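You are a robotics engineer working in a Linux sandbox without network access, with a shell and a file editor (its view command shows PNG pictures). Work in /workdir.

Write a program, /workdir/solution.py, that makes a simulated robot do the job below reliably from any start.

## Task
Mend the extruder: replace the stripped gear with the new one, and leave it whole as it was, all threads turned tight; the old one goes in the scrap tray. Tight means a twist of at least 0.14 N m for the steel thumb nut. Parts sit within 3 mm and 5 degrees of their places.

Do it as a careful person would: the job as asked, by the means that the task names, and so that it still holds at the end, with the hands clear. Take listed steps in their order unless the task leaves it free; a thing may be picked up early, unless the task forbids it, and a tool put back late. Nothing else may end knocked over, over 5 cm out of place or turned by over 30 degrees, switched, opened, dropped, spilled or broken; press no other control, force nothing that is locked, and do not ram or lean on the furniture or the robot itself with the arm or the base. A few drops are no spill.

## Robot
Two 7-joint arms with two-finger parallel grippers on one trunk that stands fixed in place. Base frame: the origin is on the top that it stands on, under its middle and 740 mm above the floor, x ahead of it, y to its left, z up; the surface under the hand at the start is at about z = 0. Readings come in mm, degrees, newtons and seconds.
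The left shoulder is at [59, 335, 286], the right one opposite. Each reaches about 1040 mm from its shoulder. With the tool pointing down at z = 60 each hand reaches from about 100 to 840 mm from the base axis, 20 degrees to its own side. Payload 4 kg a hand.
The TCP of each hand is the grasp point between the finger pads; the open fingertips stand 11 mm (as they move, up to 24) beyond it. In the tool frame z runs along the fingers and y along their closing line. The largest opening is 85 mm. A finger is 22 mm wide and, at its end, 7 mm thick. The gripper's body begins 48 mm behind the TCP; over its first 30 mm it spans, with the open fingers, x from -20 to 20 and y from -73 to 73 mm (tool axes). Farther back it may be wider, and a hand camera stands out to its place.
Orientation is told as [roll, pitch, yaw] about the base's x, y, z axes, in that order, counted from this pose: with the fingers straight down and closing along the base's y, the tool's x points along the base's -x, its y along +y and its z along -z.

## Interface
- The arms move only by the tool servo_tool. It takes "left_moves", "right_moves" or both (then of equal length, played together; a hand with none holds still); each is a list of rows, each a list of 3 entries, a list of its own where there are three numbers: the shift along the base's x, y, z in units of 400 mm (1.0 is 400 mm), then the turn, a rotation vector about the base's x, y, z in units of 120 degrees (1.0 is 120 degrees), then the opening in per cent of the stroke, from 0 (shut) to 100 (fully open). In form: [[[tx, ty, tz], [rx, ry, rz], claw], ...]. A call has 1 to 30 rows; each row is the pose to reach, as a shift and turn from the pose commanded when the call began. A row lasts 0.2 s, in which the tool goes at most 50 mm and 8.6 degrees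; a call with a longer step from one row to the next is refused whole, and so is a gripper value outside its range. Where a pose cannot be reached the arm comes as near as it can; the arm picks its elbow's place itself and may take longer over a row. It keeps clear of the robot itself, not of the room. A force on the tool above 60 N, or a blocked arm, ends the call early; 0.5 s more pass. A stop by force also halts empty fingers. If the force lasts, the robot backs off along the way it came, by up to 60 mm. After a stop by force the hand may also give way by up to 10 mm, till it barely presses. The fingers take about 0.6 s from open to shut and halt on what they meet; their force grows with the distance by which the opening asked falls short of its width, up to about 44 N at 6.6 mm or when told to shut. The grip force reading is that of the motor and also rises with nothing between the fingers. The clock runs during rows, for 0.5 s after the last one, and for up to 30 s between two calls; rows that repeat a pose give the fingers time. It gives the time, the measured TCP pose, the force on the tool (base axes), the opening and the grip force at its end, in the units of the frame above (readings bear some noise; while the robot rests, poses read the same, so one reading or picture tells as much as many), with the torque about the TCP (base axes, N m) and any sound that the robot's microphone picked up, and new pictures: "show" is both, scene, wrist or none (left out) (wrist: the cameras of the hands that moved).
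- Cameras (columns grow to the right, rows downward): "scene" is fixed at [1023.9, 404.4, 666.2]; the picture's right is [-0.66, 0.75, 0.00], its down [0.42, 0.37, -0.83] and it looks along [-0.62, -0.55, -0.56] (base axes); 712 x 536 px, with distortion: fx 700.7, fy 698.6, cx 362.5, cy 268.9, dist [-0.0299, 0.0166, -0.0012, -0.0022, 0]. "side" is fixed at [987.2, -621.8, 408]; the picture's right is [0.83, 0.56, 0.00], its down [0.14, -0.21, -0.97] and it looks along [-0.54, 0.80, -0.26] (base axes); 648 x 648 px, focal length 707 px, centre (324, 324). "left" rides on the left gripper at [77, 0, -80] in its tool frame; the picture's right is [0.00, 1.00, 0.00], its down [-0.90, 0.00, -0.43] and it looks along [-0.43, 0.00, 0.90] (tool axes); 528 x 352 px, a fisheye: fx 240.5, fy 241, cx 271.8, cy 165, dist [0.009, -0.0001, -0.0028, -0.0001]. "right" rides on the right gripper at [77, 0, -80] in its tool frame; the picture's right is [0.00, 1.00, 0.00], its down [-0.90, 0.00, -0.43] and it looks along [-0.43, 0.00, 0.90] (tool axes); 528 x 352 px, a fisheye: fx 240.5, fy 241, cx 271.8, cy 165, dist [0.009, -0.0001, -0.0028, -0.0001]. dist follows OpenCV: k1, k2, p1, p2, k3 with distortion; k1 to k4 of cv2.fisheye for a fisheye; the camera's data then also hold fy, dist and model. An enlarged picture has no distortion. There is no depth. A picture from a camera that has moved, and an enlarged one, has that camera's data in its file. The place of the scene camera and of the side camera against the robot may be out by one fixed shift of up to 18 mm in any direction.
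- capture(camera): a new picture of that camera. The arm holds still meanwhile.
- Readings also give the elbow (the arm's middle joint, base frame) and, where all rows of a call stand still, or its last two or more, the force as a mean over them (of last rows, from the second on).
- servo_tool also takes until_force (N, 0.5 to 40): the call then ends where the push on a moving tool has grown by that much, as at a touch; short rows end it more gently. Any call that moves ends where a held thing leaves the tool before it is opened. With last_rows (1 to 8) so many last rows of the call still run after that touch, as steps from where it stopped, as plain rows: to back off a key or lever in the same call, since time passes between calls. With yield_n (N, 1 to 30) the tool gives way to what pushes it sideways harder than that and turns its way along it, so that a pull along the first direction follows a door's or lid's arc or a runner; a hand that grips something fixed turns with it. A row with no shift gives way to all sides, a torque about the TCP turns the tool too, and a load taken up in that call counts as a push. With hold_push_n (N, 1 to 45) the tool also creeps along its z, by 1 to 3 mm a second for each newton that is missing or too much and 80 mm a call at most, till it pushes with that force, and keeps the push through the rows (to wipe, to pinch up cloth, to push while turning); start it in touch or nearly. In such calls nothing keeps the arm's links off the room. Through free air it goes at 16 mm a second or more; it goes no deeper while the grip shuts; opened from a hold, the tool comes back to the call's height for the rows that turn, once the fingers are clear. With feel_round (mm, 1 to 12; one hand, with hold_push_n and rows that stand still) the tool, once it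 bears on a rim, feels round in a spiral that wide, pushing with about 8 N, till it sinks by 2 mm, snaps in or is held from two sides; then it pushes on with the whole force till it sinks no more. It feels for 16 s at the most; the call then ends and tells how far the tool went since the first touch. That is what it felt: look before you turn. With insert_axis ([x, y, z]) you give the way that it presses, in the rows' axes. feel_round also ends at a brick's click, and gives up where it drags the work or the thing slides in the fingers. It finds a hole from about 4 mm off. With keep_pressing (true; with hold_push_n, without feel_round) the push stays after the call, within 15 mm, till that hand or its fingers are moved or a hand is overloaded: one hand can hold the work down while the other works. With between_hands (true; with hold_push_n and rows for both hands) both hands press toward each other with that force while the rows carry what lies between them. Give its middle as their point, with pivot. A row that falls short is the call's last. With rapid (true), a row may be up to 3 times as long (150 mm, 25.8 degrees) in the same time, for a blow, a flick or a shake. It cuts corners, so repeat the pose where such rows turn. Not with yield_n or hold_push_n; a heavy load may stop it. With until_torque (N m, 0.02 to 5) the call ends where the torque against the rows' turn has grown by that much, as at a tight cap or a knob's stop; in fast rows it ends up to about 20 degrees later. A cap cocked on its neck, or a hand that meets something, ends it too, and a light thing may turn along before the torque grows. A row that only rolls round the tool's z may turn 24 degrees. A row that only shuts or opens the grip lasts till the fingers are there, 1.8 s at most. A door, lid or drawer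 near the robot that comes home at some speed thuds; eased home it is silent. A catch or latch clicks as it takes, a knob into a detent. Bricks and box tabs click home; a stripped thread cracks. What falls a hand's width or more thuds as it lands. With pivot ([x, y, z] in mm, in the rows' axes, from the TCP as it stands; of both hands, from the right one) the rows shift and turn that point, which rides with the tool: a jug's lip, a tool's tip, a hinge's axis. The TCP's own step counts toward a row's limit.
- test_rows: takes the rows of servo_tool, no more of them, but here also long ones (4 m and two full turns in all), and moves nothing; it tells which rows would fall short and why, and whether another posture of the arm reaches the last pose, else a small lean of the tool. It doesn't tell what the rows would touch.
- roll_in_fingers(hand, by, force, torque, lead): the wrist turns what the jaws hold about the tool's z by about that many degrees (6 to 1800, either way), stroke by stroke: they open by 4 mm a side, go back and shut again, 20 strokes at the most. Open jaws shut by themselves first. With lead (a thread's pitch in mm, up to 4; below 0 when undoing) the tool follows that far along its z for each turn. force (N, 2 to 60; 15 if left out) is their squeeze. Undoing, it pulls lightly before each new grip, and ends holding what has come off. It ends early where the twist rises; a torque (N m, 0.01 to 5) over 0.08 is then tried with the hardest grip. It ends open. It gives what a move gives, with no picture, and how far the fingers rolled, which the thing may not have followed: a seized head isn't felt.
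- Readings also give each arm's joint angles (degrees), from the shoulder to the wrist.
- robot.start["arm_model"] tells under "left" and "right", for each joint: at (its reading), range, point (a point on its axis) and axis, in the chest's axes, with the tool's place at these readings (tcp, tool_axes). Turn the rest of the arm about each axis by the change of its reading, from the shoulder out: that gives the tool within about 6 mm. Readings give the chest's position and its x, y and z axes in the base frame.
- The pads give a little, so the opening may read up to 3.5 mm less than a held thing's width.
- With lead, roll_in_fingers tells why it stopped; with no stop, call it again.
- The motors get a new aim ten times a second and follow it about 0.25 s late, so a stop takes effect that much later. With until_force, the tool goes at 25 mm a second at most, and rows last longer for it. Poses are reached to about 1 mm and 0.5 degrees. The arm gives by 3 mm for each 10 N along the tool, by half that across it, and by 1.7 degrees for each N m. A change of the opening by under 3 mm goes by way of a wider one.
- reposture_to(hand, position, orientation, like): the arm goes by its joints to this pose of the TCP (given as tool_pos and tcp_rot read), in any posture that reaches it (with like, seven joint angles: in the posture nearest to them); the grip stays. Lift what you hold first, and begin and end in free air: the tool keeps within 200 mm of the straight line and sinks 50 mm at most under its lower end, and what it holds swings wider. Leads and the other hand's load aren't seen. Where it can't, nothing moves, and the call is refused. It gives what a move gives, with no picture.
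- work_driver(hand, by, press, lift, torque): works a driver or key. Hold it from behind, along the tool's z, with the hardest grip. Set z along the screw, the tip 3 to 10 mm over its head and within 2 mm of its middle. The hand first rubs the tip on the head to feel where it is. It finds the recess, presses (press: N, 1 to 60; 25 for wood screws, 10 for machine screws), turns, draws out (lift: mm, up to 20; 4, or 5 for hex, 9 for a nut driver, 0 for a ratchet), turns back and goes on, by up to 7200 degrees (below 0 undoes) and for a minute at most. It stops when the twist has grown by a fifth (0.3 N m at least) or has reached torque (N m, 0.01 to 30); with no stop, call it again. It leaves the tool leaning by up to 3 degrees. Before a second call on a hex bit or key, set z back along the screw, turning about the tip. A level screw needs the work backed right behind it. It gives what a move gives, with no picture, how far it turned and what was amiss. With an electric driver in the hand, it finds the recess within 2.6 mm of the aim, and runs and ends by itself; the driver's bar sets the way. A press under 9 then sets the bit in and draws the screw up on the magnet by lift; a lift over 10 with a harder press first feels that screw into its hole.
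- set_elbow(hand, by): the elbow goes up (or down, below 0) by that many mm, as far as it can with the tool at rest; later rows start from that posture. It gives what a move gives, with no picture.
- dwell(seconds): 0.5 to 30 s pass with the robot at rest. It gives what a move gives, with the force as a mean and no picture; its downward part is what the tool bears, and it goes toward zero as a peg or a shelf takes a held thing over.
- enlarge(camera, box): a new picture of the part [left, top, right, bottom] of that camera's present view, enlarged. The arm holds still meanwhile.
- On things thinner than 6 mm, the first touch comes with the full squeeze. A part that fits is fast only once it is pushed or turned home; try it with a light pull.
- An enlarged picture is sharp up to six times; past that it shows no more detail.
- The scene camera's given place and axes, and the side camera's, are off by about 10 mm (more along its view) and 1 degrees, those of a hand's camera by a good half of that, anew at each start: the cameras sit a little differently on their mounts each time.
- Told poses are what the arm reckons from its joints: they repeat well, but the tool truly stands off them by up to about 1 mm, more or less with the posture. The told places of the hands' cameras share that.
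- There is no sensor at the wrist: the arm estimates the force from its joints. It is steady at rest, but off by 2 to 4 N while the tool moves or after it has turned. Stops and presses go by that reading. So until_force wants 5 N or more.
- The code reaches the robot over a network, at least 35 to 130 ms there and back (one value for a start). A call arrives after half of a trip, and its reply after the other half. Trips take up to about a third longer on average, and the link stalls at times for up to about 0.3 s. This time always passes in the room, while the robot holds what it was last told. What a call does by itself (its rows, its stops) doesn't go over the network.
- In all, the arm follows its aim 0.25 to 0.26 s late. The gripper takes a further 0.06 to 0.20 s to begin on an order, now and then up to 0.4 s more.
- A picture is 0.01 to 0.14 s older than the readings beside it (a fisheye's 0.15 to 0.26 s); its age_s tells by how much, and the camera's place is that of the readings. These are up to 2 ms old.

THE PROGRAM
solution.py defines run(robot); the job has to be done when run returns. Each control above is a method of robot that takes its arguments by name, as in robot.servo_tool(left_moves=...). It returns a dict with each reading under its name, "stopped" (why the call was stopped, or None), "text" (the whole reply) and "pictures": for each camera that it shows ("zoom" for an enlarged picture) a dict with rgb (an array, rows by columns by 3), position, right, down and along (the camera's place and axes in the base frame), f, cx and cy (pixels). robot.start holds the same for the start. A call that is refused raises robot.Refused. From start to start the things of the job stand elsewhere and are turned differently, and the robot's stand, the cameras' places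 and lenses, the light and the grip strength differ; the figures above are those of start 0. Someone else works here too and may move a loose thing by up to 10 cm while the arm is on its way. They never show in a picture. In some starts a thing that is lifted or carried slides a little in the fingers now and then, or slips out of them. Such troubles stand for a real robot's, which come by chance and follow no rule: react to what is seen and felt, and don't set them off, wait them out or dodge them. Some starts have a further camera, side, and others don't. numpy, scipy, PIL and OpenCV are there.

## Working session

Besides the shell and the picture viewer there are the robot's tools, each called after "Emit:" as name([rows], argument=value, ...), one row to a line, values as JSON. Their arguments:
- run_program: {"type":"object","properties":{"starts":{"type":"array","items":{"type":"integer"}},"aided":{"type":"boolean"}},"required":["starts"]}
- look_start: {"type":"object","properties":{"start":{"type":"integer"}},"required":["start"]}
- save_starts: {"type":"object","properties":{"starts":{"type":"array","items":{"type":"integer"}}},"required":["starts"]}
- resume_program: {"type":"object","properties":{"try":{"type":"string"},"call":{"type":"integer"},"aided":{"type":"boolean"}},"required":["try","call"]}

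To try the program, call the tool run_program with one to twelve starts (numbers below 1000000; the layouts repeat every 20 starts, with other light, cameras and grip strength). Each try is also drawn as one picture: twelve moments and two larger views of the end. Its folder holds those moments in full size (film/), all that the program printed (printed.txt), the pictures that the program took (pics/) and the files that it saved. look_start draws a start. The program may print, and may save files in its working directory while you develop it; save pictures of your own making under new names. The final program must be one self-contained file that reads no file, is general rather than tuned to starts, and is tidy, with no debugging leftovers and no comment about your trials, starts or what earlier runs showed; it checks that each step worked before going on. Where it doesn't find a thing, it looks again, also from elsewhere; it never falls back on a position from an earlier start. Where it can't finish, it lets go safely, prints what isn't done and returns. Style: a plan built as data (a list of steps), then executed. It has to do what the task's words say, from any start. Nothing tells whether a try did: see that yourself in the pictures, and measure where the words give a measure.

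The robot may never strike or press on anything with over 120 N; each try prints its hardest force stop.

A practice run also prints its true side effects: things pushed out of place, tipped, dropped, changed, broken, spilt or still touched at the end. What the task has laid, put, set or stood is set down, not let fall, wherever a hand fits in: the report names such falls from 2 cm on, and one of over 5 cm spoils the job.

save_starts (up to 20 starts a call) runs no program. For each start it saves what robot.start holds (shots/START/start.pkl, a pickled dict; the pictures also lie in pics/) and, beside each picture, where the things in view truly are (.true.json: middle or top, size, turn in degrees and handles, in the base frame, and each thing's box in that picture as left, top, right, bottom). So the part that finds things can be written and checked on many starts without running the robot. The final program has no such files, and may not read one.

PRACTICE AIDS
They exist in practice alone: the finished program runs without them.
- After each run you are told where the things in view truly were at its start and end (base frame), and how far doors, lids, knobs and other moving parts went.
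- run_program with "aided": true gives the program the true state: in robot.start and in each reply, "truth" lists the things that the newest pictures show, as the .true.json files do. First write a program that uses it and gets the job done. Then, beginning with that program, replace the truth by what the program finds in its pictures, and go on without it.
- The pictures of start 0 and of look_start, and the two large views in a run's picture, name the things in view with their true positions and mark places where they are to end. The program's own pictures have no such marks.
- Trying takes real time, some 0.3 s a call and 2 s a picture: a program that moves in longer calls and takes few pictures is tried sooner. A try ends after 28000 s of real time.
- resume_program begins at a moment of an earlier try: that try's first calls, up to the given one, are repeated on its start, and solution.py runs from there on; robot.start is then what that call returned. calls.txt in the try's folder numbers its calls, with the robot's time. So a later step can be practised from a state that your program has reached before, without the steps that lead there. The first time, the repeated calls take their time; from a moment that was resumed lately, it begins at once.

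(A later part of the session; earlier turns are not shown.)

```bash
cd /workdir && cat src/c_vision.py src/d_arm.py
```

```text
# ---------------------------------------------------------------- the hand's build

DOWN = pose(axes=np.diag([-1.0, 1.0, -1.0]))
TOLD_MOUNT = pose([77, 0, -80], axes=turn([0, -25.49, 0]) @ turn([0, 0, 90]))
STROKE = 85.0
WRIST = 309.5
ARM_LENGTH = 715.0
YAW_LOW, YAW_HIGH = -310.0, 25.0
WORK_YAW = -90.0


def hand_pose(place, yaw, lean=(0, 0, 0)):
    return pose(place, axes=turn(lean) @ turn([0, 0, yaw])) @ DOWN


def yaw_and_lean(tool):
    """The inverse of hand_pose, with the yaw in the wrist's range."""
    up = -tool[:3, 2]
    lean = unit(np.cross([0, 0, 1], up)) * np.degrees(np.arccos(np.clip(up[2], -1, 1)))
    middle = (YAW_LOW + YAW_HIGH) / 2
    return middle + wrap(yaw_of(turn(lean).T @ tool[:3, :3]) - middle), lean


def fingertip(opening):
    """How far the fingertips stand beyond the TCP."""
    return float(np.interp(opening, [0, 22, 42, 52, 65, 75, 85], [24.2, 24.0, 22.6, 21.2, 18.4, 15.3, 11.0]))


def finger_shape(opening):
    """What hides things from the hand's camera."""
    tip = fingertip(opening)
    shape = [Prism(20, 73, 1, -110, tip - 47)]
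    for side in (-1, 1):
        shape += [Prism(11.4, 3.8, 0.1, tip - 50, tip - 2, y=side * (opening / 2 + 3.4)),
                  Prism(9, 6.5, 0.1, tip - 50, tip - 6, y=side * (opening / 2 + 7)),
                  Prism(14, 16, 0.1, tip - 60, tip - 32, y=side * (opening / 2 + 16))]
    return shape


def hand_points(opening):
    """Points on the fingers, the gripper's body and the camera, in the tool frame."""
    return hull(finger_shape(opening)[1:] + [Prism(20, 73, 1, -78, -48), Prism(40, 25, 1, -105, -62, x=60)])


# ---------------------------------------------------------------- seeing

def told_tool(picture):
    """The tool's pose as the data of a hand camera's picture tell it."""
    axes = Rotation.from_matrix(np.c_[picture["right"], picture["down"], picture["along"]]).as_matrix()
    return pose(picture["position"], axes=axes) @ inverse(TOLD_MOUNT)


def sample(image, pixels):
    return cv2.remap(image, np.ascontiguousarray(pixels, np.float32), None, cv2.INTER_LINEAR)


def doubled(tangents):
    """The doubled angle of the normals to 2-D tangents, as unit vectors."""
    x, y = tangents[..., 0], tangents[..., 1]
    size = x * x + y * y + 1e-12
    return np.stack([(y * y - x * x) / size, -2 * x * y / size], -1)


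class View:
    """A picture without distortion, with the pose of its camera."""

    def __init__(self, picture, tool, mount=TOLD_MOUNT, fingers=()):
        self.rgb = np.asarray(picture["rgb"], np.float32)
        self.focal = float(picture["f"])
        self.centre = np.array([picture["cx"] - 0.5, picture["cy"] - 0.5], np.float32)
        self.tool = tool
        self.camera = tool @ mount
        self.fingers = fingers
        self.fields = {}

    def pixels(self, local):
        return local[..., :2] / np.maximum(local[..., 2:], 1) * self.focal + self.centre

    def project(self, frame, points):
        return self.pixels(apply(inverse(self.camera) @ frame, points))

    def scale(self, frame):
        """Pixels to a millimetre at a pose."""
        return self.focal / max((inverse(self.camera) @ frame)[2, 3], 50.0)

    def reduced(self, factor):
        """The same view with pixels so many times as large."""
        size = int(len(self.rgb) / max(factor, 1))
        cx, cy = (self.centre + 0.5) * size / len(self.rgb)
        picture = dict(rgb=cv2.resize(self.rgb, (size, size), interpolation=cv2.INTER_AREA),
                       f=self.focal * size / len(self.rgb), cx=cx, cy=cy)
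        return View(picture, self.tool, inverse(self.tool) @ self.camera, self.fingers)

    def field(self, blur):
        """Edge directions as doubled angles, with the edges' strength in units of the picture's grain."""
        level = max(0, int(round(2 * np.log2(blur))))
        if level not in self.fields:
            blur = 2 ** (level / 2)
            smooth = cv2.GaussianBlur(self.rgb, (0, 0), blur)
            gx, gy = (cv2.Sobel(smooth, cv2.CV_32F, dx, 1 - dx, scale=blur / 8) for dx in (1, 0))
            tensor = np.dstack([(gx * gx - gy * gy).sum(2), 2 * (gx * gy).sum(2)])
            size = np.linalg.norm(tensor, axis=2, keepdims=True)
            grain = float(np.clip(8 * np.median(size), 8, 40))
            self.fields[level] = tensor / grain, tensor / (size + grain)
        return self.fields[level]

    def edges(self, shape, frame, fine=True, around=(), everywhere=False):
        """Points, tangents and weights of the shape's edges that can be seen from here."""
        eye = (inverse(frame) @ self.camera)[:3, 3]
        parts = [prism.edges(eye, fine) for prism in shape]
        points, tangents = (np.vstack(column) for column in zip(*parts))
        weights = np.concatenate([np.full(len(part[0]), prism.weight * (0.4 if prism.teeth and fine else 1))
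                                  for prism, part in zip(shape, parts)])
        rays = points[:, None] + unit(eye - points)[:, None] * np.r_[0.6, 1.5:110:2][:, None]
        blockers = [(shape, rays)]
        seen = weights > 0
        if not everywhere:
            blockers += [(solid, apply(inverse(place) @ frame, rays))
                         for solid, place in [(self.fingers, self.tool), *around]]
            pixels = self.project(frame, points)
            seen &= ((pixels > 3) & (pixels < np.array(self.rgb.shape[1::-1]) - 4)).all(1)
        for solid, local in blockers:
            for prism in solid:
                if prism.high > prism.low:
                    seen &= prism.distance(local).min(1) > -0.15
        return points[seen], tangents[seen], weights[seen]

    def match(self, edges, frames, blur, least=0.0):
        """How well the picture's edges run along the model's, from -1 to 1, for each of many poses."""
        points, tangents, weights = (np.float32(column) for column in edges)
        if len(points) < 8:
            return np.zeros(len(frames))
        directions = self.field(blur)[1]
        scores = []
        for chunk in np.array_split(np.float32(inverse(self.camera) @ frames), len(frames) // 2000 + 1):
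            axes = chunk[:, :3, :3].transpose(0, 2, 1)
            local = points @ axes + chunk[:, None, :3, 3]
            pixels = self.pixels(local)
            wanted = doubled(self.pixels(local + tangents @ axes) - pixels)
            scores.append(np.einsum("mnk,mnk->mn", sample(directions, pixels), wanted) @ weights)
        return np.concatenate(scores) / max(weights.sum(), least)

    def trace(self, edges, frame, reach):
        """For each model point, the picture's edge within reach across it: pixel, normal and trust."""
        points, tangents, weights = edges
        scale = self.scale(frame)
        pixels = self.project(frame, points)
        along = unit(self.project(frame, points + 0.1 * tangents) - pixels)
        normals = np.c_[along[:, 1], -along[:, 0]]
        width = max(reach * scale, 1.5)
        offsets = span(width + 1, 1)
        strength = self.field(max(1.0, 0.15 * scale, width / 6))[0]
        profile = sample(strength, pixels[:, None] + normals[:, None] * offsets[:, None])
        profile = np.sqrt(np.maximum((profile * doubled(along)[:, None]).sum(2), 0))
        before, middle, after = profile[:, :-2], profile[:, 1:-1], profile[:, 2:]
        merit = np.where((middle >= before) & (middle > after), middle / (middle + 3), 0)
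        best = (merit * np.exp(-(offsets[1:-1] / width) ** 2)).argmax(1)
        before, middle, after, merit = (a[np.arange(len(best)), best] for a in (before, middle, after, merit))
        between = np.clip(0.5 * (before - after) / np.minimum(before - 2 * middle + after, -1e-6), -0.5, 0.5)
        trust = weights * (merit > 0) * middle ** 2 / (middle ** 2 + 1)
        return pixels + normals * (offsets[best + 1] + between)[:, None], normals, trust

    def colours(self, frame, points):
        """Red, green and blue at some points."""
        return sample(self.rgb, self.project(frame, points)[None])[0].T


@dataclass
class Fit:
    frame: np.ndarray
    score: float
    lie: Lie = None


def refine(views, shape, start, freedom, reaches=(1.5, 0.8, 0.4, 0.3), pivot=None, fine=True, around=()):
    """Fit a pose to the edges near it. freedom tells how far each of its six values is likely to be out."""
    pivot = pose(apply(start, [0, 0, top_of(shape)])) if pivot is None else pivot
    freedom = np.asarray(freedom, float)
    free = np.flatnonzero(freedom)
    seen = [(view, view.edges(shape, start, fine, around)) for view in views]
    seen = [(view, edges) for view, edges in seen if len(edges[0]) >= 12]
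    if not seen:
        return Fit(start, 0.0)
    change = np.zeros(6)
    for reach in reaches:
        frames = varied(start, change + np.vstack([np.zeros(6), 0.01 * np.eye(6)[free]]), pivot)
        rows, trusts = [], []
        for view, edges in seen:
            found, normals, trust = view.trace(edges, frames[0], reach)
            rows.append(np.stack([((view.project(frame, edges[0]) - found) * normals).sum(1) for frame in frames], 1)
                        / view.scale(start))
            trusts.append(trust)
        rows, trust = np.vstack(rows), np.concatenate(trusts)
        errors, slopes = rows[:, 0], (rows[:, 1:] - rows[:, :1]) / 0.01
        prior = (0.3 / freedom[free]) ** 2
        step = np.zeros(len(free))
        for _ in range(6):
            weighted = slopes.T * (trust / (1 + ((errors + slopes @ step) / (0.4 * reach)) ** 2))
            step = -np.linalg.solve(weighted @ slopes + np.diag(prior), weighted @ errors + prior * change[free])
        change[free] += step
    frame = varied(start, change, pivot)
    least = 0.4 * views[0].edges(shape, frame, fine, everywhere=True)[2].sum()
    scores = [view.match(edges, frame[None], max(1.0, 0.2 * view.scale(frame)), least)[0] for view, edges in seen]
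    return Fit(frame, float(np.mean(scores)))


def best_poses(view, shape, start, changes, grain, count, pivot=None, **options):
    """The most promising distinct poses among changes to a pose, judged on edges blurred to grain."""
    pivot = pose(apply(start, [0, 0, top_of(shape)])) if pivot is None else pivot
    edges = view.edges(shape, start, **options)
    limit = int(np.clip(4e6 / len(changes), 50, 250))
    if len(edges[0]) > limit:
        keep = np.linspace(0, len(edges[0]) - 1, limit).astype(int)
        edges = [column[keep] for column in edges]
    frames = varied(start, changes, pivot)
    scores = view.match(edges, frames, max(1.0, 0.5 * grain * view.scale(start)))
    lever = np.r_[1, 1, 1, np.full(3, np.radians(shape[0].half_y))]
    fits = []
    while len(fits) < count and scores.max() > -1:
        best = scores.argmax()
        fits.append(Fit(frames[best], float(scores[best])))
        scores[np.linalg.norm((changes - changes[best]) * lever, axis=1) < 2.5 * grain] = -1
    return fits


def best_fit(fits):
    return max(fits, key=lambda fit: fit.score)


def locate(view, shape, start, changes, grain, freedom, pivot=None, count=4, **options):
    """Search the changes to a pose, then refine the most promising ones."""
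    fits = best_poses(view, shape, start, changes, grain, count, pivot, **options)
    reaches = (1.2 * grain, 0.7 * grain, min(0.5, 0.5 * grain), 0.3)
    axes = np.eye(3) if pivot is None else pivot[:3, :3]
    return best_fit([refine([view], shape, fit.frame, freedom, reaches,
                            pose(apply(fit.frame, [0, 0, top_of(shape)]), axes=axes), **options) for fit in fits])


def calibrate(views, labels, mount):
    """The camera's mount and the cover's pose that agree best with the label as each view shows it."""
    traces = []
    for view, label in zip(views, labels):
        edges = view.edges(LABEL, label)
        traces.append((edges[0], *view.trace(edges, label, 0.3)))

    def unpack(values):
        return (TOLD_MOUNT @ pose(values[:3], axes=turn(values[3:6])),
                pose([values[6], values[7], COVER_Z], values[8]))

    def errors(values):
        trial, cover = unpack(values)
        rows = [values[:3] / 6, values[3:6] / 0.5]
        for view, (points, found, normals, trust) in zip(views, traces):
            pixels = view.pixels(apply(inverse(view.tool @ trial) @ cover, points))
            rows.append(((pixels - found) * normals).sum(1) * np.sqrt(trust) / view.scale(cover) / 0.5)
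        return np.concatenate(rows)

    offset = inverse(TOLD_MOUNT) @ mount
    first = np.r_[offset[:3, 3], turn_vector(offset), labels[0][:2, 3], yaw_of(labels[0])]
    result = least_squares(errors, first, loss="soft_l1")
    return (*unpack(result.x), 0.5 * float(np.sqrt(np.mean(result.fun[6:] ** 2))))


# ---------------------------------------------------------------- the arm

class Trouble(Exception):
    """Something did not go as it was meant to."""


STILL = (np.zeros(3), np.zeros(3))
HIGH_Z = 285.0      # the hand clears everything on the table at this height,
CRUISE_Z = 112.0    # and everything on the board at this one


class Arm:
    """One arm with its gripper and its camera."""

    def __init__(self, robot, hand):
        self.robot, self.hand = robot, hand
        self.side = 1 if hand == "left" else -1
        self.shoulder = np.add(robot.start["chest position"], robot.start["arm_model"][hand]["point"][1])
        self.lens = robot.start["pictures"][hand]
        self.mount = TOLD_MOUNT
        self.picture_offset = np.zeros(3)
        self.claw = STROKE
        self.read(robot.dwell(seconds=0.5))
        self.aim = self.tool

    def read(self, reply):
        axes = Rotation.from_euler("xyz", reply[self.hand + "_tcp_rot"], degrees=True).as_matrix()
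        self.tool = pose(reply[self.hand + "_tool_pos"], axes=axes) @ DOWN
        self.opening = reply[self.hand + "_opening"]
        self.wrist_angle = reply[self.hand + "_joint angles"][-1]
        return reply

    def yaw(self):
        """The hand's yaw, with the whole turns that its last joint has made."""
        about = self.wrist_angle - 140
        return about + wrap(yaw_and_lean(self.aim)[0] - about)

    def play(self, steps, **options):
        """Play (shift, turn) rows. Tells why they were stopped, if they were."""
        rows = [[(shift / 400).tolist(), (vector / 120).tolist(), 100 * self.claw / STROKE] for shift, vector in steps]
        stopped = self.read(self.robot.servo_tool(**{self.hand + "_moves": rows}, **options))["stopped"]
        shift, vector = steps[-1]
        self.aim = self.tool if stopped else pose(self.aim[:3, 3] + shift, axes=turn(vector) @ self.aim[:3, :3])
        return stopped

    def slide(self, goal, pace, **options):
        """Go straight to a pose by so many mm a row, and come to rest."""
        while True:
            shift, vector = goal[:3, 3] - self.aim[:3, 3], turn_vector(goal @ inverse(self.aim))
            count = int(max(np.linalg.norm(shift) / pace, np.linalg.norm(vector) / 8.3)) + 1
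            steps = [(shift * row / count, vector * row / count) for row in range(1, min(count, 28) + 1)]
            stopped = self.play(steps + steps[-1:] * 2, **options)
            if stopped or count <= 28:
                return stopped

    def roll_to(self, yaw, rise=0.0, claw=None):
        """Set the fingers, if asked to, and then turn about the tool's own axis."""
        first = [] if claw in (None, self.claw) else [STILL]
        self.claw = self.claw if claw is None else claw
        up, angle = -self.aim[:3, 2], yaw - self.yaw()
        shares = np.linspace(0, 1, int(abs(angle) / 23.95) + 2)[1:]
        return self.play(first + [(up * rise * share, up * angle * share) for share in shares])

    def grip(self, opening):
        self.claw = opening
        self.play([STILL])

    def twist(self, **options):
        """Roll what is between the fingers. Tells what came of it."""
        reply = self.read(self.robot.roll_in_fingers(hand=self.hand, **options))
        self.aim = self.tool
        return reply["text"]

    def move(self, goal, pace=40.0):
        """Go to a pose through free air."""
        yaw = yaw_and_lean(goal)[0]
        stopped = self.roll_to(yaw) if abs(yaw - self.yaw()) > 50 else None
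        stopped = stopped or self.slide(goal, pace)
        if stopped or np.linalg.norm(self.tool[:3, 3] - goal[:3, 3]) > 5:
            self.aim = self.tool
            raise Trouble(f"a move was cut short ({stopped or 'out of reach'})")
        drift = np.r_[self.tool[:3, 3] - goal[:3, 3], turn_vector(self.tool @ inverse(goal))]
        self.aim = varied(goal, 0.4 * drift, pose(goal[:3, 3]))

    def stow(self):
        """Go up and out of the other arm's way."""
        if self.aim[2, 3] < HIGH_Z - 5:
            self.move(at_height(self.aim, HIGH_Z))
        self.move(hand_pose([330, 430 * self.side, 380], WORK_YAW))

    def reaches(self, tool):
        return np.linalg.norm(apply(tool, [0, 0, -WRIST]) - self.shoulder) <= ARM_LENGTH

    def leaned(self, tool, angle, about):
        """The pose with the wrist leaned toward the shoulder, about a point."""
        axis = unit(np.cross([0, 0, 1], self.shoulder - about))
        return varied(tool, np.r_[0, 0, 0, axis * angle], pose(about))

    def look(self, points, margin):
        """An enlarged view of the points, with a margin round them."""
        local = apply(inverse(self.tool @ self.mount), points)
        angles = np.arctan2(np.linalg.norm(local[:, :2], axis=1), local[:, 2])
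        pixels = unit(local[:, :2]) * angles[:, None] * self.lens["f"] + [self.lens["cx"], self.lens["cy"]]
        size = np.array(self.lens["rgb"].shape[1::-1])
        half = np.ptp(pixels, axis=0).max() / 2 + margin * self.lens["f"] / np.linalg.norm(local.mean(0))
        half = int(np.clip(half, 44, size.min() // 2))
        middle = np.clip((pixels.min(0) + pixels.max(0)) / 2, half, size - half).astype(int)
        box = [*(middle - half).tolist(), *(middle + half).tolist()]
        picture = self.robot.enlarge(camera=self.hand, box=box)["pictures"]["zoom"]
        return View(picture, shifted(told_tool(picture), self.picture_offset), self.mount, finger_shape(self.opening))
```

```bash
cd /workdir && cat src/e_bench.py
```

```text
# ---------------------------------------------------------------- finding parts

SEEN = 0.4          # the least score of a part that is really there
SURE = 0.58         # a score that mere likenesses do not reach
LEVEL = np.array([1, 1, 0, 0, 0, 1])


class Lookout:
    """What is known of the parts, and the ways to move over them and to find them."""

    def __init__(self, robot):
        self.robot = robot
        self.main, self.helper = Arm(robot, "right"), Arm(robot, "left")
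        self.arm = self.main
        self.parts = list_parts()
        self.motor, self.tray = self.parts["motor"], self.parts["tray"]
        self.cruise_z = HIGH_Z
        self.held = None
        self.hold = None        # the held part's pose in the tool frame
        self.felt = []          # solids that were met where nothing had been seen

    # ---- where things are

    def seat_of(self, part):
        return self.motor.frame @ pose(part.seat)

    def on_posts(self, part, frame):
        """Whether a pose is anywhere along a part's posts."""
        if part.seat is None or frame is None or self.motor.frame is None:
            return False
        return apart(frame, self.seat_of(part)) < 3 and part.seat[2] - 9 < frame[2, 3] < part.post_top + 3

    def seated(self, part):
        return (part is not self.held and part.lie is part.upright and self.on_posts(part, part.frame)
                and part.frame[2, 3] < part.seat[2] + 2.4 and tilt_of(part.frame) < 3)

    def deck(self):
        """The uppermost of cover, housing and motor that is built in, and the height of its face."""
        for name, height in (("cover", NUT_Z), ("housing", COVER_Z)):
            if self.seated(self.parts[name]) and not self.parts[name].fallen:
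                return self.parts[name], height
        return self.motor, PLATE_Z

    def in_tray(self, frame):
        if self.tray.frame is None:
            return False
        x, y, z = (inverse(self.tray.frame) @ frame)[:3, 3]
        return abs(x) < 28 and abs(y) < 38 and z < TRAY_FLOOR + 5

    def others(self, part):
        return [other for other in self.parts.values() if other not in (part, self.held) and other.frame is not None]

    def solids(self, part, beneath=0.0):
        """The other parts' bodies, but for those that end below a height."""
        return [(other.lie.body, other.frame) for other in self.others(part) if other.top()[2] > beneath]

    def leaflet(self):
        return [(LEAFLET_BODY, pose(self.motor.frame[:3, 3]))]

    def screens(self, part):
        """What may hide some of a part."""
        return [(other.lie.body, other.frame) for other in self.others(part) if self.seated(other)]

    def floors(self, part, frame):
        """The heights at which a part may rest near a pose."""
        if self.motor.frame is None or part is self.motor:
            return [part.seat[2]]
        if self.on_posts(part, frame):
            return [np.clip(part.frame[2, 3], NUT_Z, THREAD_START_Z) if part.is_a(NUT) else part.seat[2]]
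        if part is not self.tray and self.in_tray(at_height(frame, 0)):
            return [self.tray.frame[2, 3] + TRAY_FLOOR]
        on_board = BOARD.distance((inverse(self.motor.frame) @ frame)[:3, 3])
        return [self.deck()[1]] + [BOARD_Z] * int(on_board < 12) + [0.0] * int(on_board > -3)

    # ---- moving about

    def load_points(self, opening):
        """Points on the hand and on what it holds, in the tool frame."""
        points = hand_points(opening)
        return np.vstack([points, apply(self.hold, hull(self.held.lie.body))]) if self.held else points

    def raised(self, tool):
        """The pose lifted till the hand and its load clear the other things."""
        lowest = apply(tool, self.load_points(0))[:, 2].min()
        return shifted(tool, [0, 0, max(0.0, self.cruise_z - lowest)])

    def rise(self):
        goal = self.raised(self.arm.aim)
        if goal[2, 3] > self.arm.aim[2, 3] + 2:
            self.arm.move(goal, 25)

    def travel(self, tool):
        """Go over the other things to a place above a pose."""
        self.rise()
        self.arm.move(self.raised(tool))

    def stand_over(self, point, yaw, back, height=0.0):
        """Bring the camera over a point: the hand stands back from it by so much, and leans if it must."""
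        tool = self.raised(hand_pose(point + [0, 0, height], yaw) @ pose([-back, 0, 0]))
        for angle in range(0, 50, 3):
            goal = self.raised(self.arm.leaned(tool, angle, point))
            if self.arm.reaches(goal):
                return self.travel(goal)
        raise Trouble("a place is out of reach")

    # ---- looking

    def look_at(self, part, frame, margin=12.0):
        return self.arm.look(apply(frame, hull(part.lie.shape)), margin)

    def fit_near(self, view, part, guess, reach, loose=False, lie=None):
        """The part as one view shows it, within reach of a guess. If loose, its height and tilt are open too."""
        lie = lie or part.lie
        around, teeth = self.screens(part), lie.shape[0].teeth

        def fit_among(start, changes, grain, freedom):
            if not teeth:
                return locate(view, lie.shape, start, changes, grain, freedom, around=around)
            toothless = view.reduced(0.9 * view.scale(start))
            rough = locate(toothless, lie.shape, start, changes, grain, freedom, fine=False, around=around)
            phases = grid(span(0.8, 0.4), span(0.8, 0.4), rz=span(160 / teeth, 40 / teeth))
            return locate(view, lie.shape, rough.frame, phases, 0.6, freedom, rough.frame, 2, around=around)

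        grain = float(np.clip(reach / 8, 0.7, 2.0))
        shifts, turns = span(reach, grain), span(max(3, reach / 2), 1.5) if lie.period else [0]
        fit = fit_among(guess, grid(shifts, shifts, rz=turns), grain, [3, 3, 5 * loose, 0, 0, 3])
        if loose and fit.score < 0.8 and not part.is_a(NUT) and not lie.righting[0]:
            shifts, tilts = span(5, 1) if teeth else span(3, 1.5), span(32, 4)
            changes = grid(shifts, shifts, rx=tilts, ry=tilts)
            leaning = fit_among(fit.frame, changes, 1.0, [3, 3, 5, 4, 4, 3])
            fit = leaning if leaning.score > fit.score + 0.12 else fit
        return replace(fit, lie=lie)

    def likenesses(self, view, part, lie, place, reach, count):
        """The poses within reach of a place, at any yaw, in which a view looks most like a part."""
        size = lie.shape[0].half_y
        grain = float(np.clip(size / 9, 1.5, 5))
        turns = np.arange(0, lie.period, 8 if size > 20 else 15) if lie.period else [0]
        changes = grid(span(reach, grain), span(reach, grain), rz=turns)
        view = view.reduced(0.4 * grain * view.scale(pose(place)))
        fits = best_poses(view, lie.shape, pose(place), changes, grain, count, fine=False, everywhere=True)
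        return [fit.frame for fit in fits]

    def mistaken(self, view, part, fit):
        """Whether what was seen is a drawing on the leaflet, has the wrong colour, or is another part."""
        if self.motor.frame is None:
            return False
        if fit.frame[0, 3] < self.motor.frame[0, 3] + LEAFLET_X:
            return True
        if any(other.lies is part.lies and apart(other.frame, fit.frame) < 12 for other in self.others(part)):
            return True
        face = fit.lie.shape[0].outline(fit.lie.shape[0].high, False)[0]
        red, green, blue = view.colours(fit.frame, 0.85 * face + 0.15 * face.mean(0))
        if part is self.tray:
            return np.mean(red > 1.25 * green + 5) < 0.8
        if part.is_a(HOUSING):
            return np.mean(red > blue + 15) < 0.6
        if part.is_a(COVER):
            return np.mean(np.abs(red - blue) < 0.3 * (red + blue)) < 0.6
        if part.is_a(GEAR) and not self.on_posts(part, fit.frame):
            return (np.median(blue) < 0.62 * np.median(red)) != (part.name == "old gear")
        return False

    def recognise(self, view, part, guess):
        """The part as a close view shows it near a guess; if it has fallen, in whichever way it lies."""
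        fits = [self.fit_near(view, part, guess.frame, 10, True, guess.lie)]
        for lie in part.lies if part.fallen else ():
            for frame in self.likenesses(view, part, lie, guess.frame[:3, 3], 15, 2):
                fits.append(self.fit_near(view, part, frame, 6, True, lie))
        return best_fit([fit for fit in fits if not self.mistaken(view, part, fit)] + [replace(guess, score=0.0)])

    def measure(self, part, guess, yaw=WORK_YAW):
        """Look at a part from above, near a guess. Tells whether it is there."""
        self.stand_over(part.top(guess.frame), yaw, 55)
        view = self.look_at(part, guess.frame, 20 if part.fallen else 12)
        fit = self.recognise(view, part, guess)
        if fit.score < SEEN:
            return False
        drop = min((fit.frame[2, 3] - floor for floor in self.floors(part, fit.frame)), key=abs)
        part.lie, part.frame = fit.lie, fit.frame
        if abs(drop) < part.depth_error and tilt_of(fit.frame) < 3:
            toward = unit(view.camera[:3, 3] - part.top())
            top = part.top() - toward * drop / toward[2]
            level = pose(top - [0, 0, top_of(fit.lie.shape)], yaw_of(fit.frame))
            part.frame = refine([view], fit.lie.shape, level, 3 * LEVEL, (0.6, 0.4), around=self.screens(part)).frame
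        return True

    def spot(self, part, place):
        """The best likeness of a part in a wide view round a place, after a close look at it."""
        view = self.arm.look(place + hull([disc(125, 0, 0)]), 0)
        fits = [self.fit_near(view, part, frame, max(2.0, lie.shape[0].half_y / 9), lie=lie)
                for lie in (part.lies if part.fallen else part.lies[:1])
                for frame in self.likenesses(view, part, lie, place, 130, 8)]
        fits = [fit for fit in fits if fit.score > 0.5 * SEEN and not self.mistaken(view, part, fit)]
        best = Fit(None, 0.0)
        for _ in range(3):
            if fits and best.score < SURE:
                guess = best_fit(fits)
                fits = [fit for fit in fits if apart(fit.frame, guess.frame) > 8]
                best = best_fit([best, self.recognise(self.look_at(part, guess.frame, 20), part, guess)])
        return best

    def search(self, part, stations):
        """Likenesses of a part, seen from (place, yaw) stations: sure ones at once, doubtful ones at the end."""
        doubtful = []
        for place, yaw in stations:
            self.stand_over(place, yaw, 35, 200)
            fit = self.spot(part, place)
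            if fit.score > SURE:
                yield fit, yaw
            elif fit.score > 0.8 * SEEN:
                doubtful.append((fit, yaw))
        yield from sorted(doubtful, key=lambda pair: -pair[0].score)

    def find(self, part):
        """Measure a part where it was last seen; if it is not there, search the board for it."""
        last = part.frame
        trusted = last is not None and (not part.fallen or self.on_posts(part, last))
        if not (trusted and self.measure(part, Fit(last, 1.0, part.lie))):
            floor = part.seat[2] if self.seated(part) and not part.fallen else BOARD_Z
            middle = at_height(self.motor.frame, floor)[:3, 3]
            stations = [(middle + [x, y, 0], yaw) for y in (0, 170, -170) for x, yaw in ((100, -180), (-70, 0))]
            if part.fallen:
                stations.insert(0, (at_height(self.motor.frame, self.deck()[1])[:3, 3], WORK_YAW))
            if last is not None:
                stations = [(at_height(last, floor)[:3, 3], yaw) for yaw in (WORK_YAW, WORK_YAW - 160)] + stations
            if not any(self.measure(part, fit, yaw) for fit, yaw in self.search(part, stations)):
                part.fallen = not self.seated(part)
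                raise Trouble(f"the {part.name} is not to be seen")
        if last is not None and part.lie.period == 180 and abs(wrap(yaw_of(part.frame) - yaw_of(last))) > 90:
            part.frame = part.frame @ pose(yaw=180)


# ---------------------------------------------------------------- handling parts

FINGER_ROOM = 13.0  # how much wider than a part the fingers open
TOUCH = 6.0         # in newtons
MEETING_Z = 230.0   # where one hand passes a part to the other


class Handler(Lookout):
    """The ways to pick up and put down any of the parts."""

    def easiest(self, tools, opening, solids):
        """Of several poses for the hand, the number of the easiest one with room for it, or None."""
        points = hand_points(opening)
        costs = np.full(len(tools), np.inf)
        for number, tool in enumerate(tools):
            yaw, lean = yaw_and_lean(tool)
            effort = abs(yaw - WORK_YAW) / 40 + np.linalg.norm(lean) / 2
            if effort - 10 < costs.min() and -280 < yaw < 5 and self.arm.reaches(self.raised(tool)):
                room = clearance(apply(tool, points), solids + self.leaflet())
                costs[number] = effort - min(room, 10) if room > 1 and np.linalg.norm(lean) < 42 else np.inf
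        return None if np.isinf(costs.min()) else int(costs.argmin())

    def feel(self, goal, pace, beyond=0.0):
        """Go gently to a pose, or a little beyond it, and stop at a touch. Tells how far short the tool is."""
        way = unit(goal[:3, 3] - self.arm.aim[:3, 3])
        for _ in range(4):
            before = self.arm.tool
            stopped = self.arm.slide(shifted(goal, way * beyond), pace, until_force=TOUCH)
            short = (goal[:3, 3] - self.arm.tool[:3, 3]) @ way
            if not stopped or short < 1 or (self.arm.tool[:3, 3] - before[:3, 3]) @ way < 1:
                break
        return short

    def drag_clear(self, part):
        """Draw a part away from what hems it in, with the shut fingertips resting on it."""
        solids = self.solids(part, part.frame[2, 3] + 1) + self.leaflet()
        outline = apply(part.frame, hull(part.lie.body))
        way = max((turn([0, 0, angle])[:, 0] for angle in range(0, 360, 15)),
                  key=lambda way: sum(clearance(outline + way * far, solids) for far in (8, 16, 30)))
        tools = [hand_pose(part.top(), yaw, np.cross([0, 0, lean], way)) @ pose([0, 0, -fingertip(0)])
                 for lean in (0, 12, 24) for yaw in range(-270, 1, 15)]
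        number = self.easiest(tools, 0, solids)
        if number is not None:
            self.arm.claw = 0.0
            self.travel(tools[number])
            self.arm.move(shifted(tools[number], [0, 0, 14]), 20)
            if abs(self.feel(tools[number], 3, 6)) < 5.5:
                self.arm.slide(shifted(self.arm.aim, way * 30 - [0, 0, 3]), 4, until_force=3 * TOUCH)

    def choose_grip(self, part):
        """The easiest (yaw, pitch, offset) at which there is room to take a part."""
        solids = self.solids(part, part.frame[2, 3] + 1)
        for grips in part.lie.grips():
            number = self.easiest([part.frame @ part.lie.grip(*grip) for grip in grips], self.arm.claw, solids)
            if number is not None:
                return grips[number]
        if part.frame[2, 3] < BOARD_Z + 12 and not self.in_tray(part.frame):
            self.drag_clear(part)
        raise Trouble(f"there was no room to take the {part.name}")

    def pick(self, part):
        """Close the fingers on a part that has just been measured. Tells whether it sits square in them."""
        lie = part.lie
        self.arm.claw = lie.width + FINGER_ROOM
        yaw, pitch, offset = self.choose_grip(part)
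        grip = lie.grip(yaw, pitch, offset)
        hover = part.frame @ grip @ pose([0, 0, lie.grip_z - top_of(lie.shape) - 6])
        self.travel(hover)
        self.arm.move(hover, 20)
        fit = self.fit_near(self.look_at(part, part.frame, 6), part, part.frame, 3)
        if fit.score < 0.7 * SEEN:
            raise Trouble(f"the {part.name} is no longer where it was")
        part.frame = fit.frame if lie.period else pose(fit.frame[:3, 3], axes=part.frame[:3, :3])
        if self.feel(part.frame @ grip, 4) > 1.5:
            raise Trouble(f"the fingers met something on their way to the {part.name}")
        self.arm.grip(0)
        self.held, self.hold = part, inverse(self.arm.tool) @ part.frame
        if not self.holding():
            self.let_go()
            part.fallen = True
            raise Trouble(f"the fingers did not get the {part.name}")
        view = self.look_at(part, part.frame, 6)
        self.hold = inverse(view.tool) @ self.fit_near(view, part, part.frame, 2).frame
        part.fallen = lie is not part.upright
        return tilt_of(part.frame) < 1 and not (pitch or offset or part.fallen)

    def holding(self):
        return self.held is not None and abs(self.arm.opening - self.held.lie.width) < 4

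    def check_held(self):
        if not self.holding():
            raise Trouble(f"the {self.held.name} has slipped out of the fingers")

    def slid(self):
        """Look at the held part. Tells whether it has moved in the fingers."""
        part, shape = self.held, self.held.lie.shape
        self.check_held()
        view = self.look_at(part, self.arm.tool @ self.hold, 8)
        expected = view.tool @ self.hold
        pivot = pose(part.top(expected), axes=view.tool[:3, :3])
        sunk = locate(view, shape, expected, grid(z=span(12, 0.4)), 0.5, [0.02, 0.3, 3, 0, 0, 0.5], pivot)
        changes = grid(span(9, 0.75), z=span(9, 0.75), ry=span(21, 1.5 if part.lie.period else 3))
        askew = locate(view, shape, expected, changes, 0.8, [2, 0.3, 2, 0, 3, 1], pivot)
        fit = askew if askew.score > sunk.score + (0.25 if part.is_a(NUT) else 0.12) else sunk
        if fit.score < 0.7 * SEEN:
            raise Trouble(f"the {part.name} cannot be made out in the fingers")
        if np.abs(apply(fit.frame, hull(shape)) - apply(expected, hull(shape))).max() < 1.2:
            return False
        self.hold = inverse(view.tool) @ fit.frame
        return True

    def let_go(self):
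        part = self.held
        part.frame = self.arm.tool @ self.hold
        self.arm.grip(part.lie.width + FINGER_ROOM)
        self.held = None
        self.arm.slide(self.arm.aim @ pose([0, 0, -top_of(part.lie.shape)]), 10)
        self.rise()

    def put_down(self, places, gap):
        """Set the held part down at the easiest of some poses, feeling the way over the last gap."""
        part, floor = self.held, places[0][2, 3]
        points = self.load_points(part.lie.width)
        tools = [self.arm.leaned(place @ inverse(self.hold), angle, place[:3, 3])
                 for angle in range(0, 30, 4) for place in places]
        tools = [shifted(tool, [0, 0, floor - apply(tool, points)[:, 2].min()]) for tool in tools]
        number = self.easiest(tools, part.lie.width + FINGER_ROOM, self.solids(part))
        short = np.inf
        if number is not None:
            self.travel(tools[number])
            self.arm.move(shifted(tools[number], [0, 0, gap]), 25)
            short = self.feel(tools[number], 3, 4)
            self.check_held()
        if short > 10:
            self.felt.append(([disc(15, 0, 20)], pose(places[0][:3, 3])))
            raise Trouble(f"something is in the way of the {part.name}")
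        self.let_go()
        part.frame = pose([*part.frame[:2, 3], floor], yaw_of(part.frame))

    def level_pose(self, place, hand_yaw):
        """The held part's pose, level at a place, for a yaw of the hand."""
        return pose(place, yaw_of(hand_pose(place, hand_yaw) @ self.hold))

    def free_place(self, lie, solids, arm):
        """The nearest pose on the board with room for a part, and for the hand across it."""
        outline, grip = hull(lie.body), lie.grip(WORK_YAW)
        points = np.vstack([outline, apply(grip, hand_points(lie.width + FINGER_ROOM))])
        middles = np.array([[*frame[:2, 3], BOARD_Z] for _, frame in solids])
        offsets = sorted(grid(span(120, 10), span(210, 10), [BOARD_Z])[:, :3], key=np.linalg.norm)
        for room, yaw, offset in itertools.product((15, 10, 5), (0, 90, -90), offsets):
            place = pose(self.motor.frame[:3, 3] + offset, yaw)
            if (BOARD.distance(apply(inverse(self.motor.frame) @ place, outline)).max() < -5
                    and arm.reaches(at_height(place, CRUISE_Z + 20) @ grip) and not self.in_tray(place)
                    and clearance(middles, [(lie.body, place)]) > room + 10
                    and clearance(apply(place, points), solids) > room
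                    and clearance(apply(place, points), self.leaflet()) > 4):
                return place
        raise Trouble("there is no free place on the board")

    def berth(self, part):
        """A free place for a part that leaves room for the larger ones still to come off."""
        solids = self.solids(part) + self.felt
        for larger in (self.parts["housing"], self.parts["cover"]):
            if larger.lie.width > part.upright.width and self.seated(larger):
                across = Prism(larger.lie.width / 2 + 22, 12, 1, 0, 30)
                solids.append((larger.lie.body + [across], self.free_place(larger.lie, solids, self.main)))
        return self.free_place(part.upright, solids, self.helper if part.lie.righting == FLIP else self.arm)

    def change_hands(self, arm, place):
        """Stow the arm at work, and go on with the other one from above a place."""
        self.arm.stow()
        self.arm = arm
        arm.move(hand_pose([*place[:2], MEETING_Z], WORK_YAW))

    def turn_over(self, place):
        """Pass a part that is held by its underside to the other hand, which takes it by its top."""
        part, giver, taker = self.held, self.main, self.helper
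        meeting = [*place[:2], MEETING_Z]
        self.travel(hand_pose(meeting, WORK_YAW))
        giver.move(hand_pose(meeting, WORK_YAW, [-90 * giver.side, 0, 0]))
        frame = giver.tool @ self.hold @ pose([0, 0, top_of(part.lie.shape)], axes=turn(FLIP))
        _, across, tips = apply(inverse(frame) @ giver.tool, [0, 0, fingertip(part.lie.width)])
        if part.lie.period:
            beside = pose([0, across - np.copysign(31, across), 1])
        else:
            beside = pose([0, 0, tips + 2.2 - part.upright.grip_z])
        tools = [frame @ beside @ part.upright.grip(yaw) for yaw, _, _ in part.upright.grips()[0]]
        tool = min(tools, key=lambda tool: abs(yaw_and_lean(tool)[0] - WORK_YAW))
        taker.claw = part.upright.width + FINGER_ROOM
        taker.move(tool @ pose([0, 0, -90]))
        taker.move(tool @ pose([0, 0, -30]), 20)
        taker.slide(tool, 4, until_force=2 * TOUCH)
        taker.grip(0)
        if abs(taker.opening - part.upright.width) > 4:
            taker.grip(STROKE)
            taker.move(tool @ pose([0, 0, -90]), 20)
            taker.stow()
            raise Trouble(f"the other hand did not get the {part.name}")
        giver.grip(part.lie.width + FINGER_ROOM)
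        part.lie, self.hold = part.upright, inverse(taker.tool) @ frame
        giver.move(giver.aim @ pose([0, 0, -90]), 20)
        self.change_hands(taker, place)

    def lay_aside(self, berth):
        """Set the held part down at a free place, so that it comes to lie upright."""
        place = berth[:3, 3]
        if self.held.lie.righting == FLIP:
            self.turn_over(place)
        righting = pose(axes=turn(self.held.lie.righting))
        yaws = WORK_YAW + yaw_of(berth) + np.arange(0, 360, 180 if self.held.upright.period else 30)
        self.put_down([self.level_pose(place, yaw) @ righting for yaw in yaws], 22)
        if self.arm is self.helper:
            self.change_hands(self.main, place)

    def free_hand(self):
        """After trouble: set down what is still held, and bring the hand up."""
        part = self.held
        if part is not None:
            frame = self.arm.tool @ self.hold
            over_posts = apart(frame, self.seat_of(part)) < 3
            if not self.holding():
                floor = (THREAD_START_Z if part.is_a(NUT) else part.seat[2]) if over_posts else BOARD_Z
                self.held, part.fallen, part.frame = None, True, pose([*frame[:2, 3], floor], yaw_of(frame))
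            elif over_posts and frame[2, 3] < part.post_top - 1:
                self.let_go()
            else:
                self.rise()
                self.lay_aside(self.berth(part))
        self.rise()
        if self.arm is self.helper:
            self.change_hands(self.main, self.motor.top())
```

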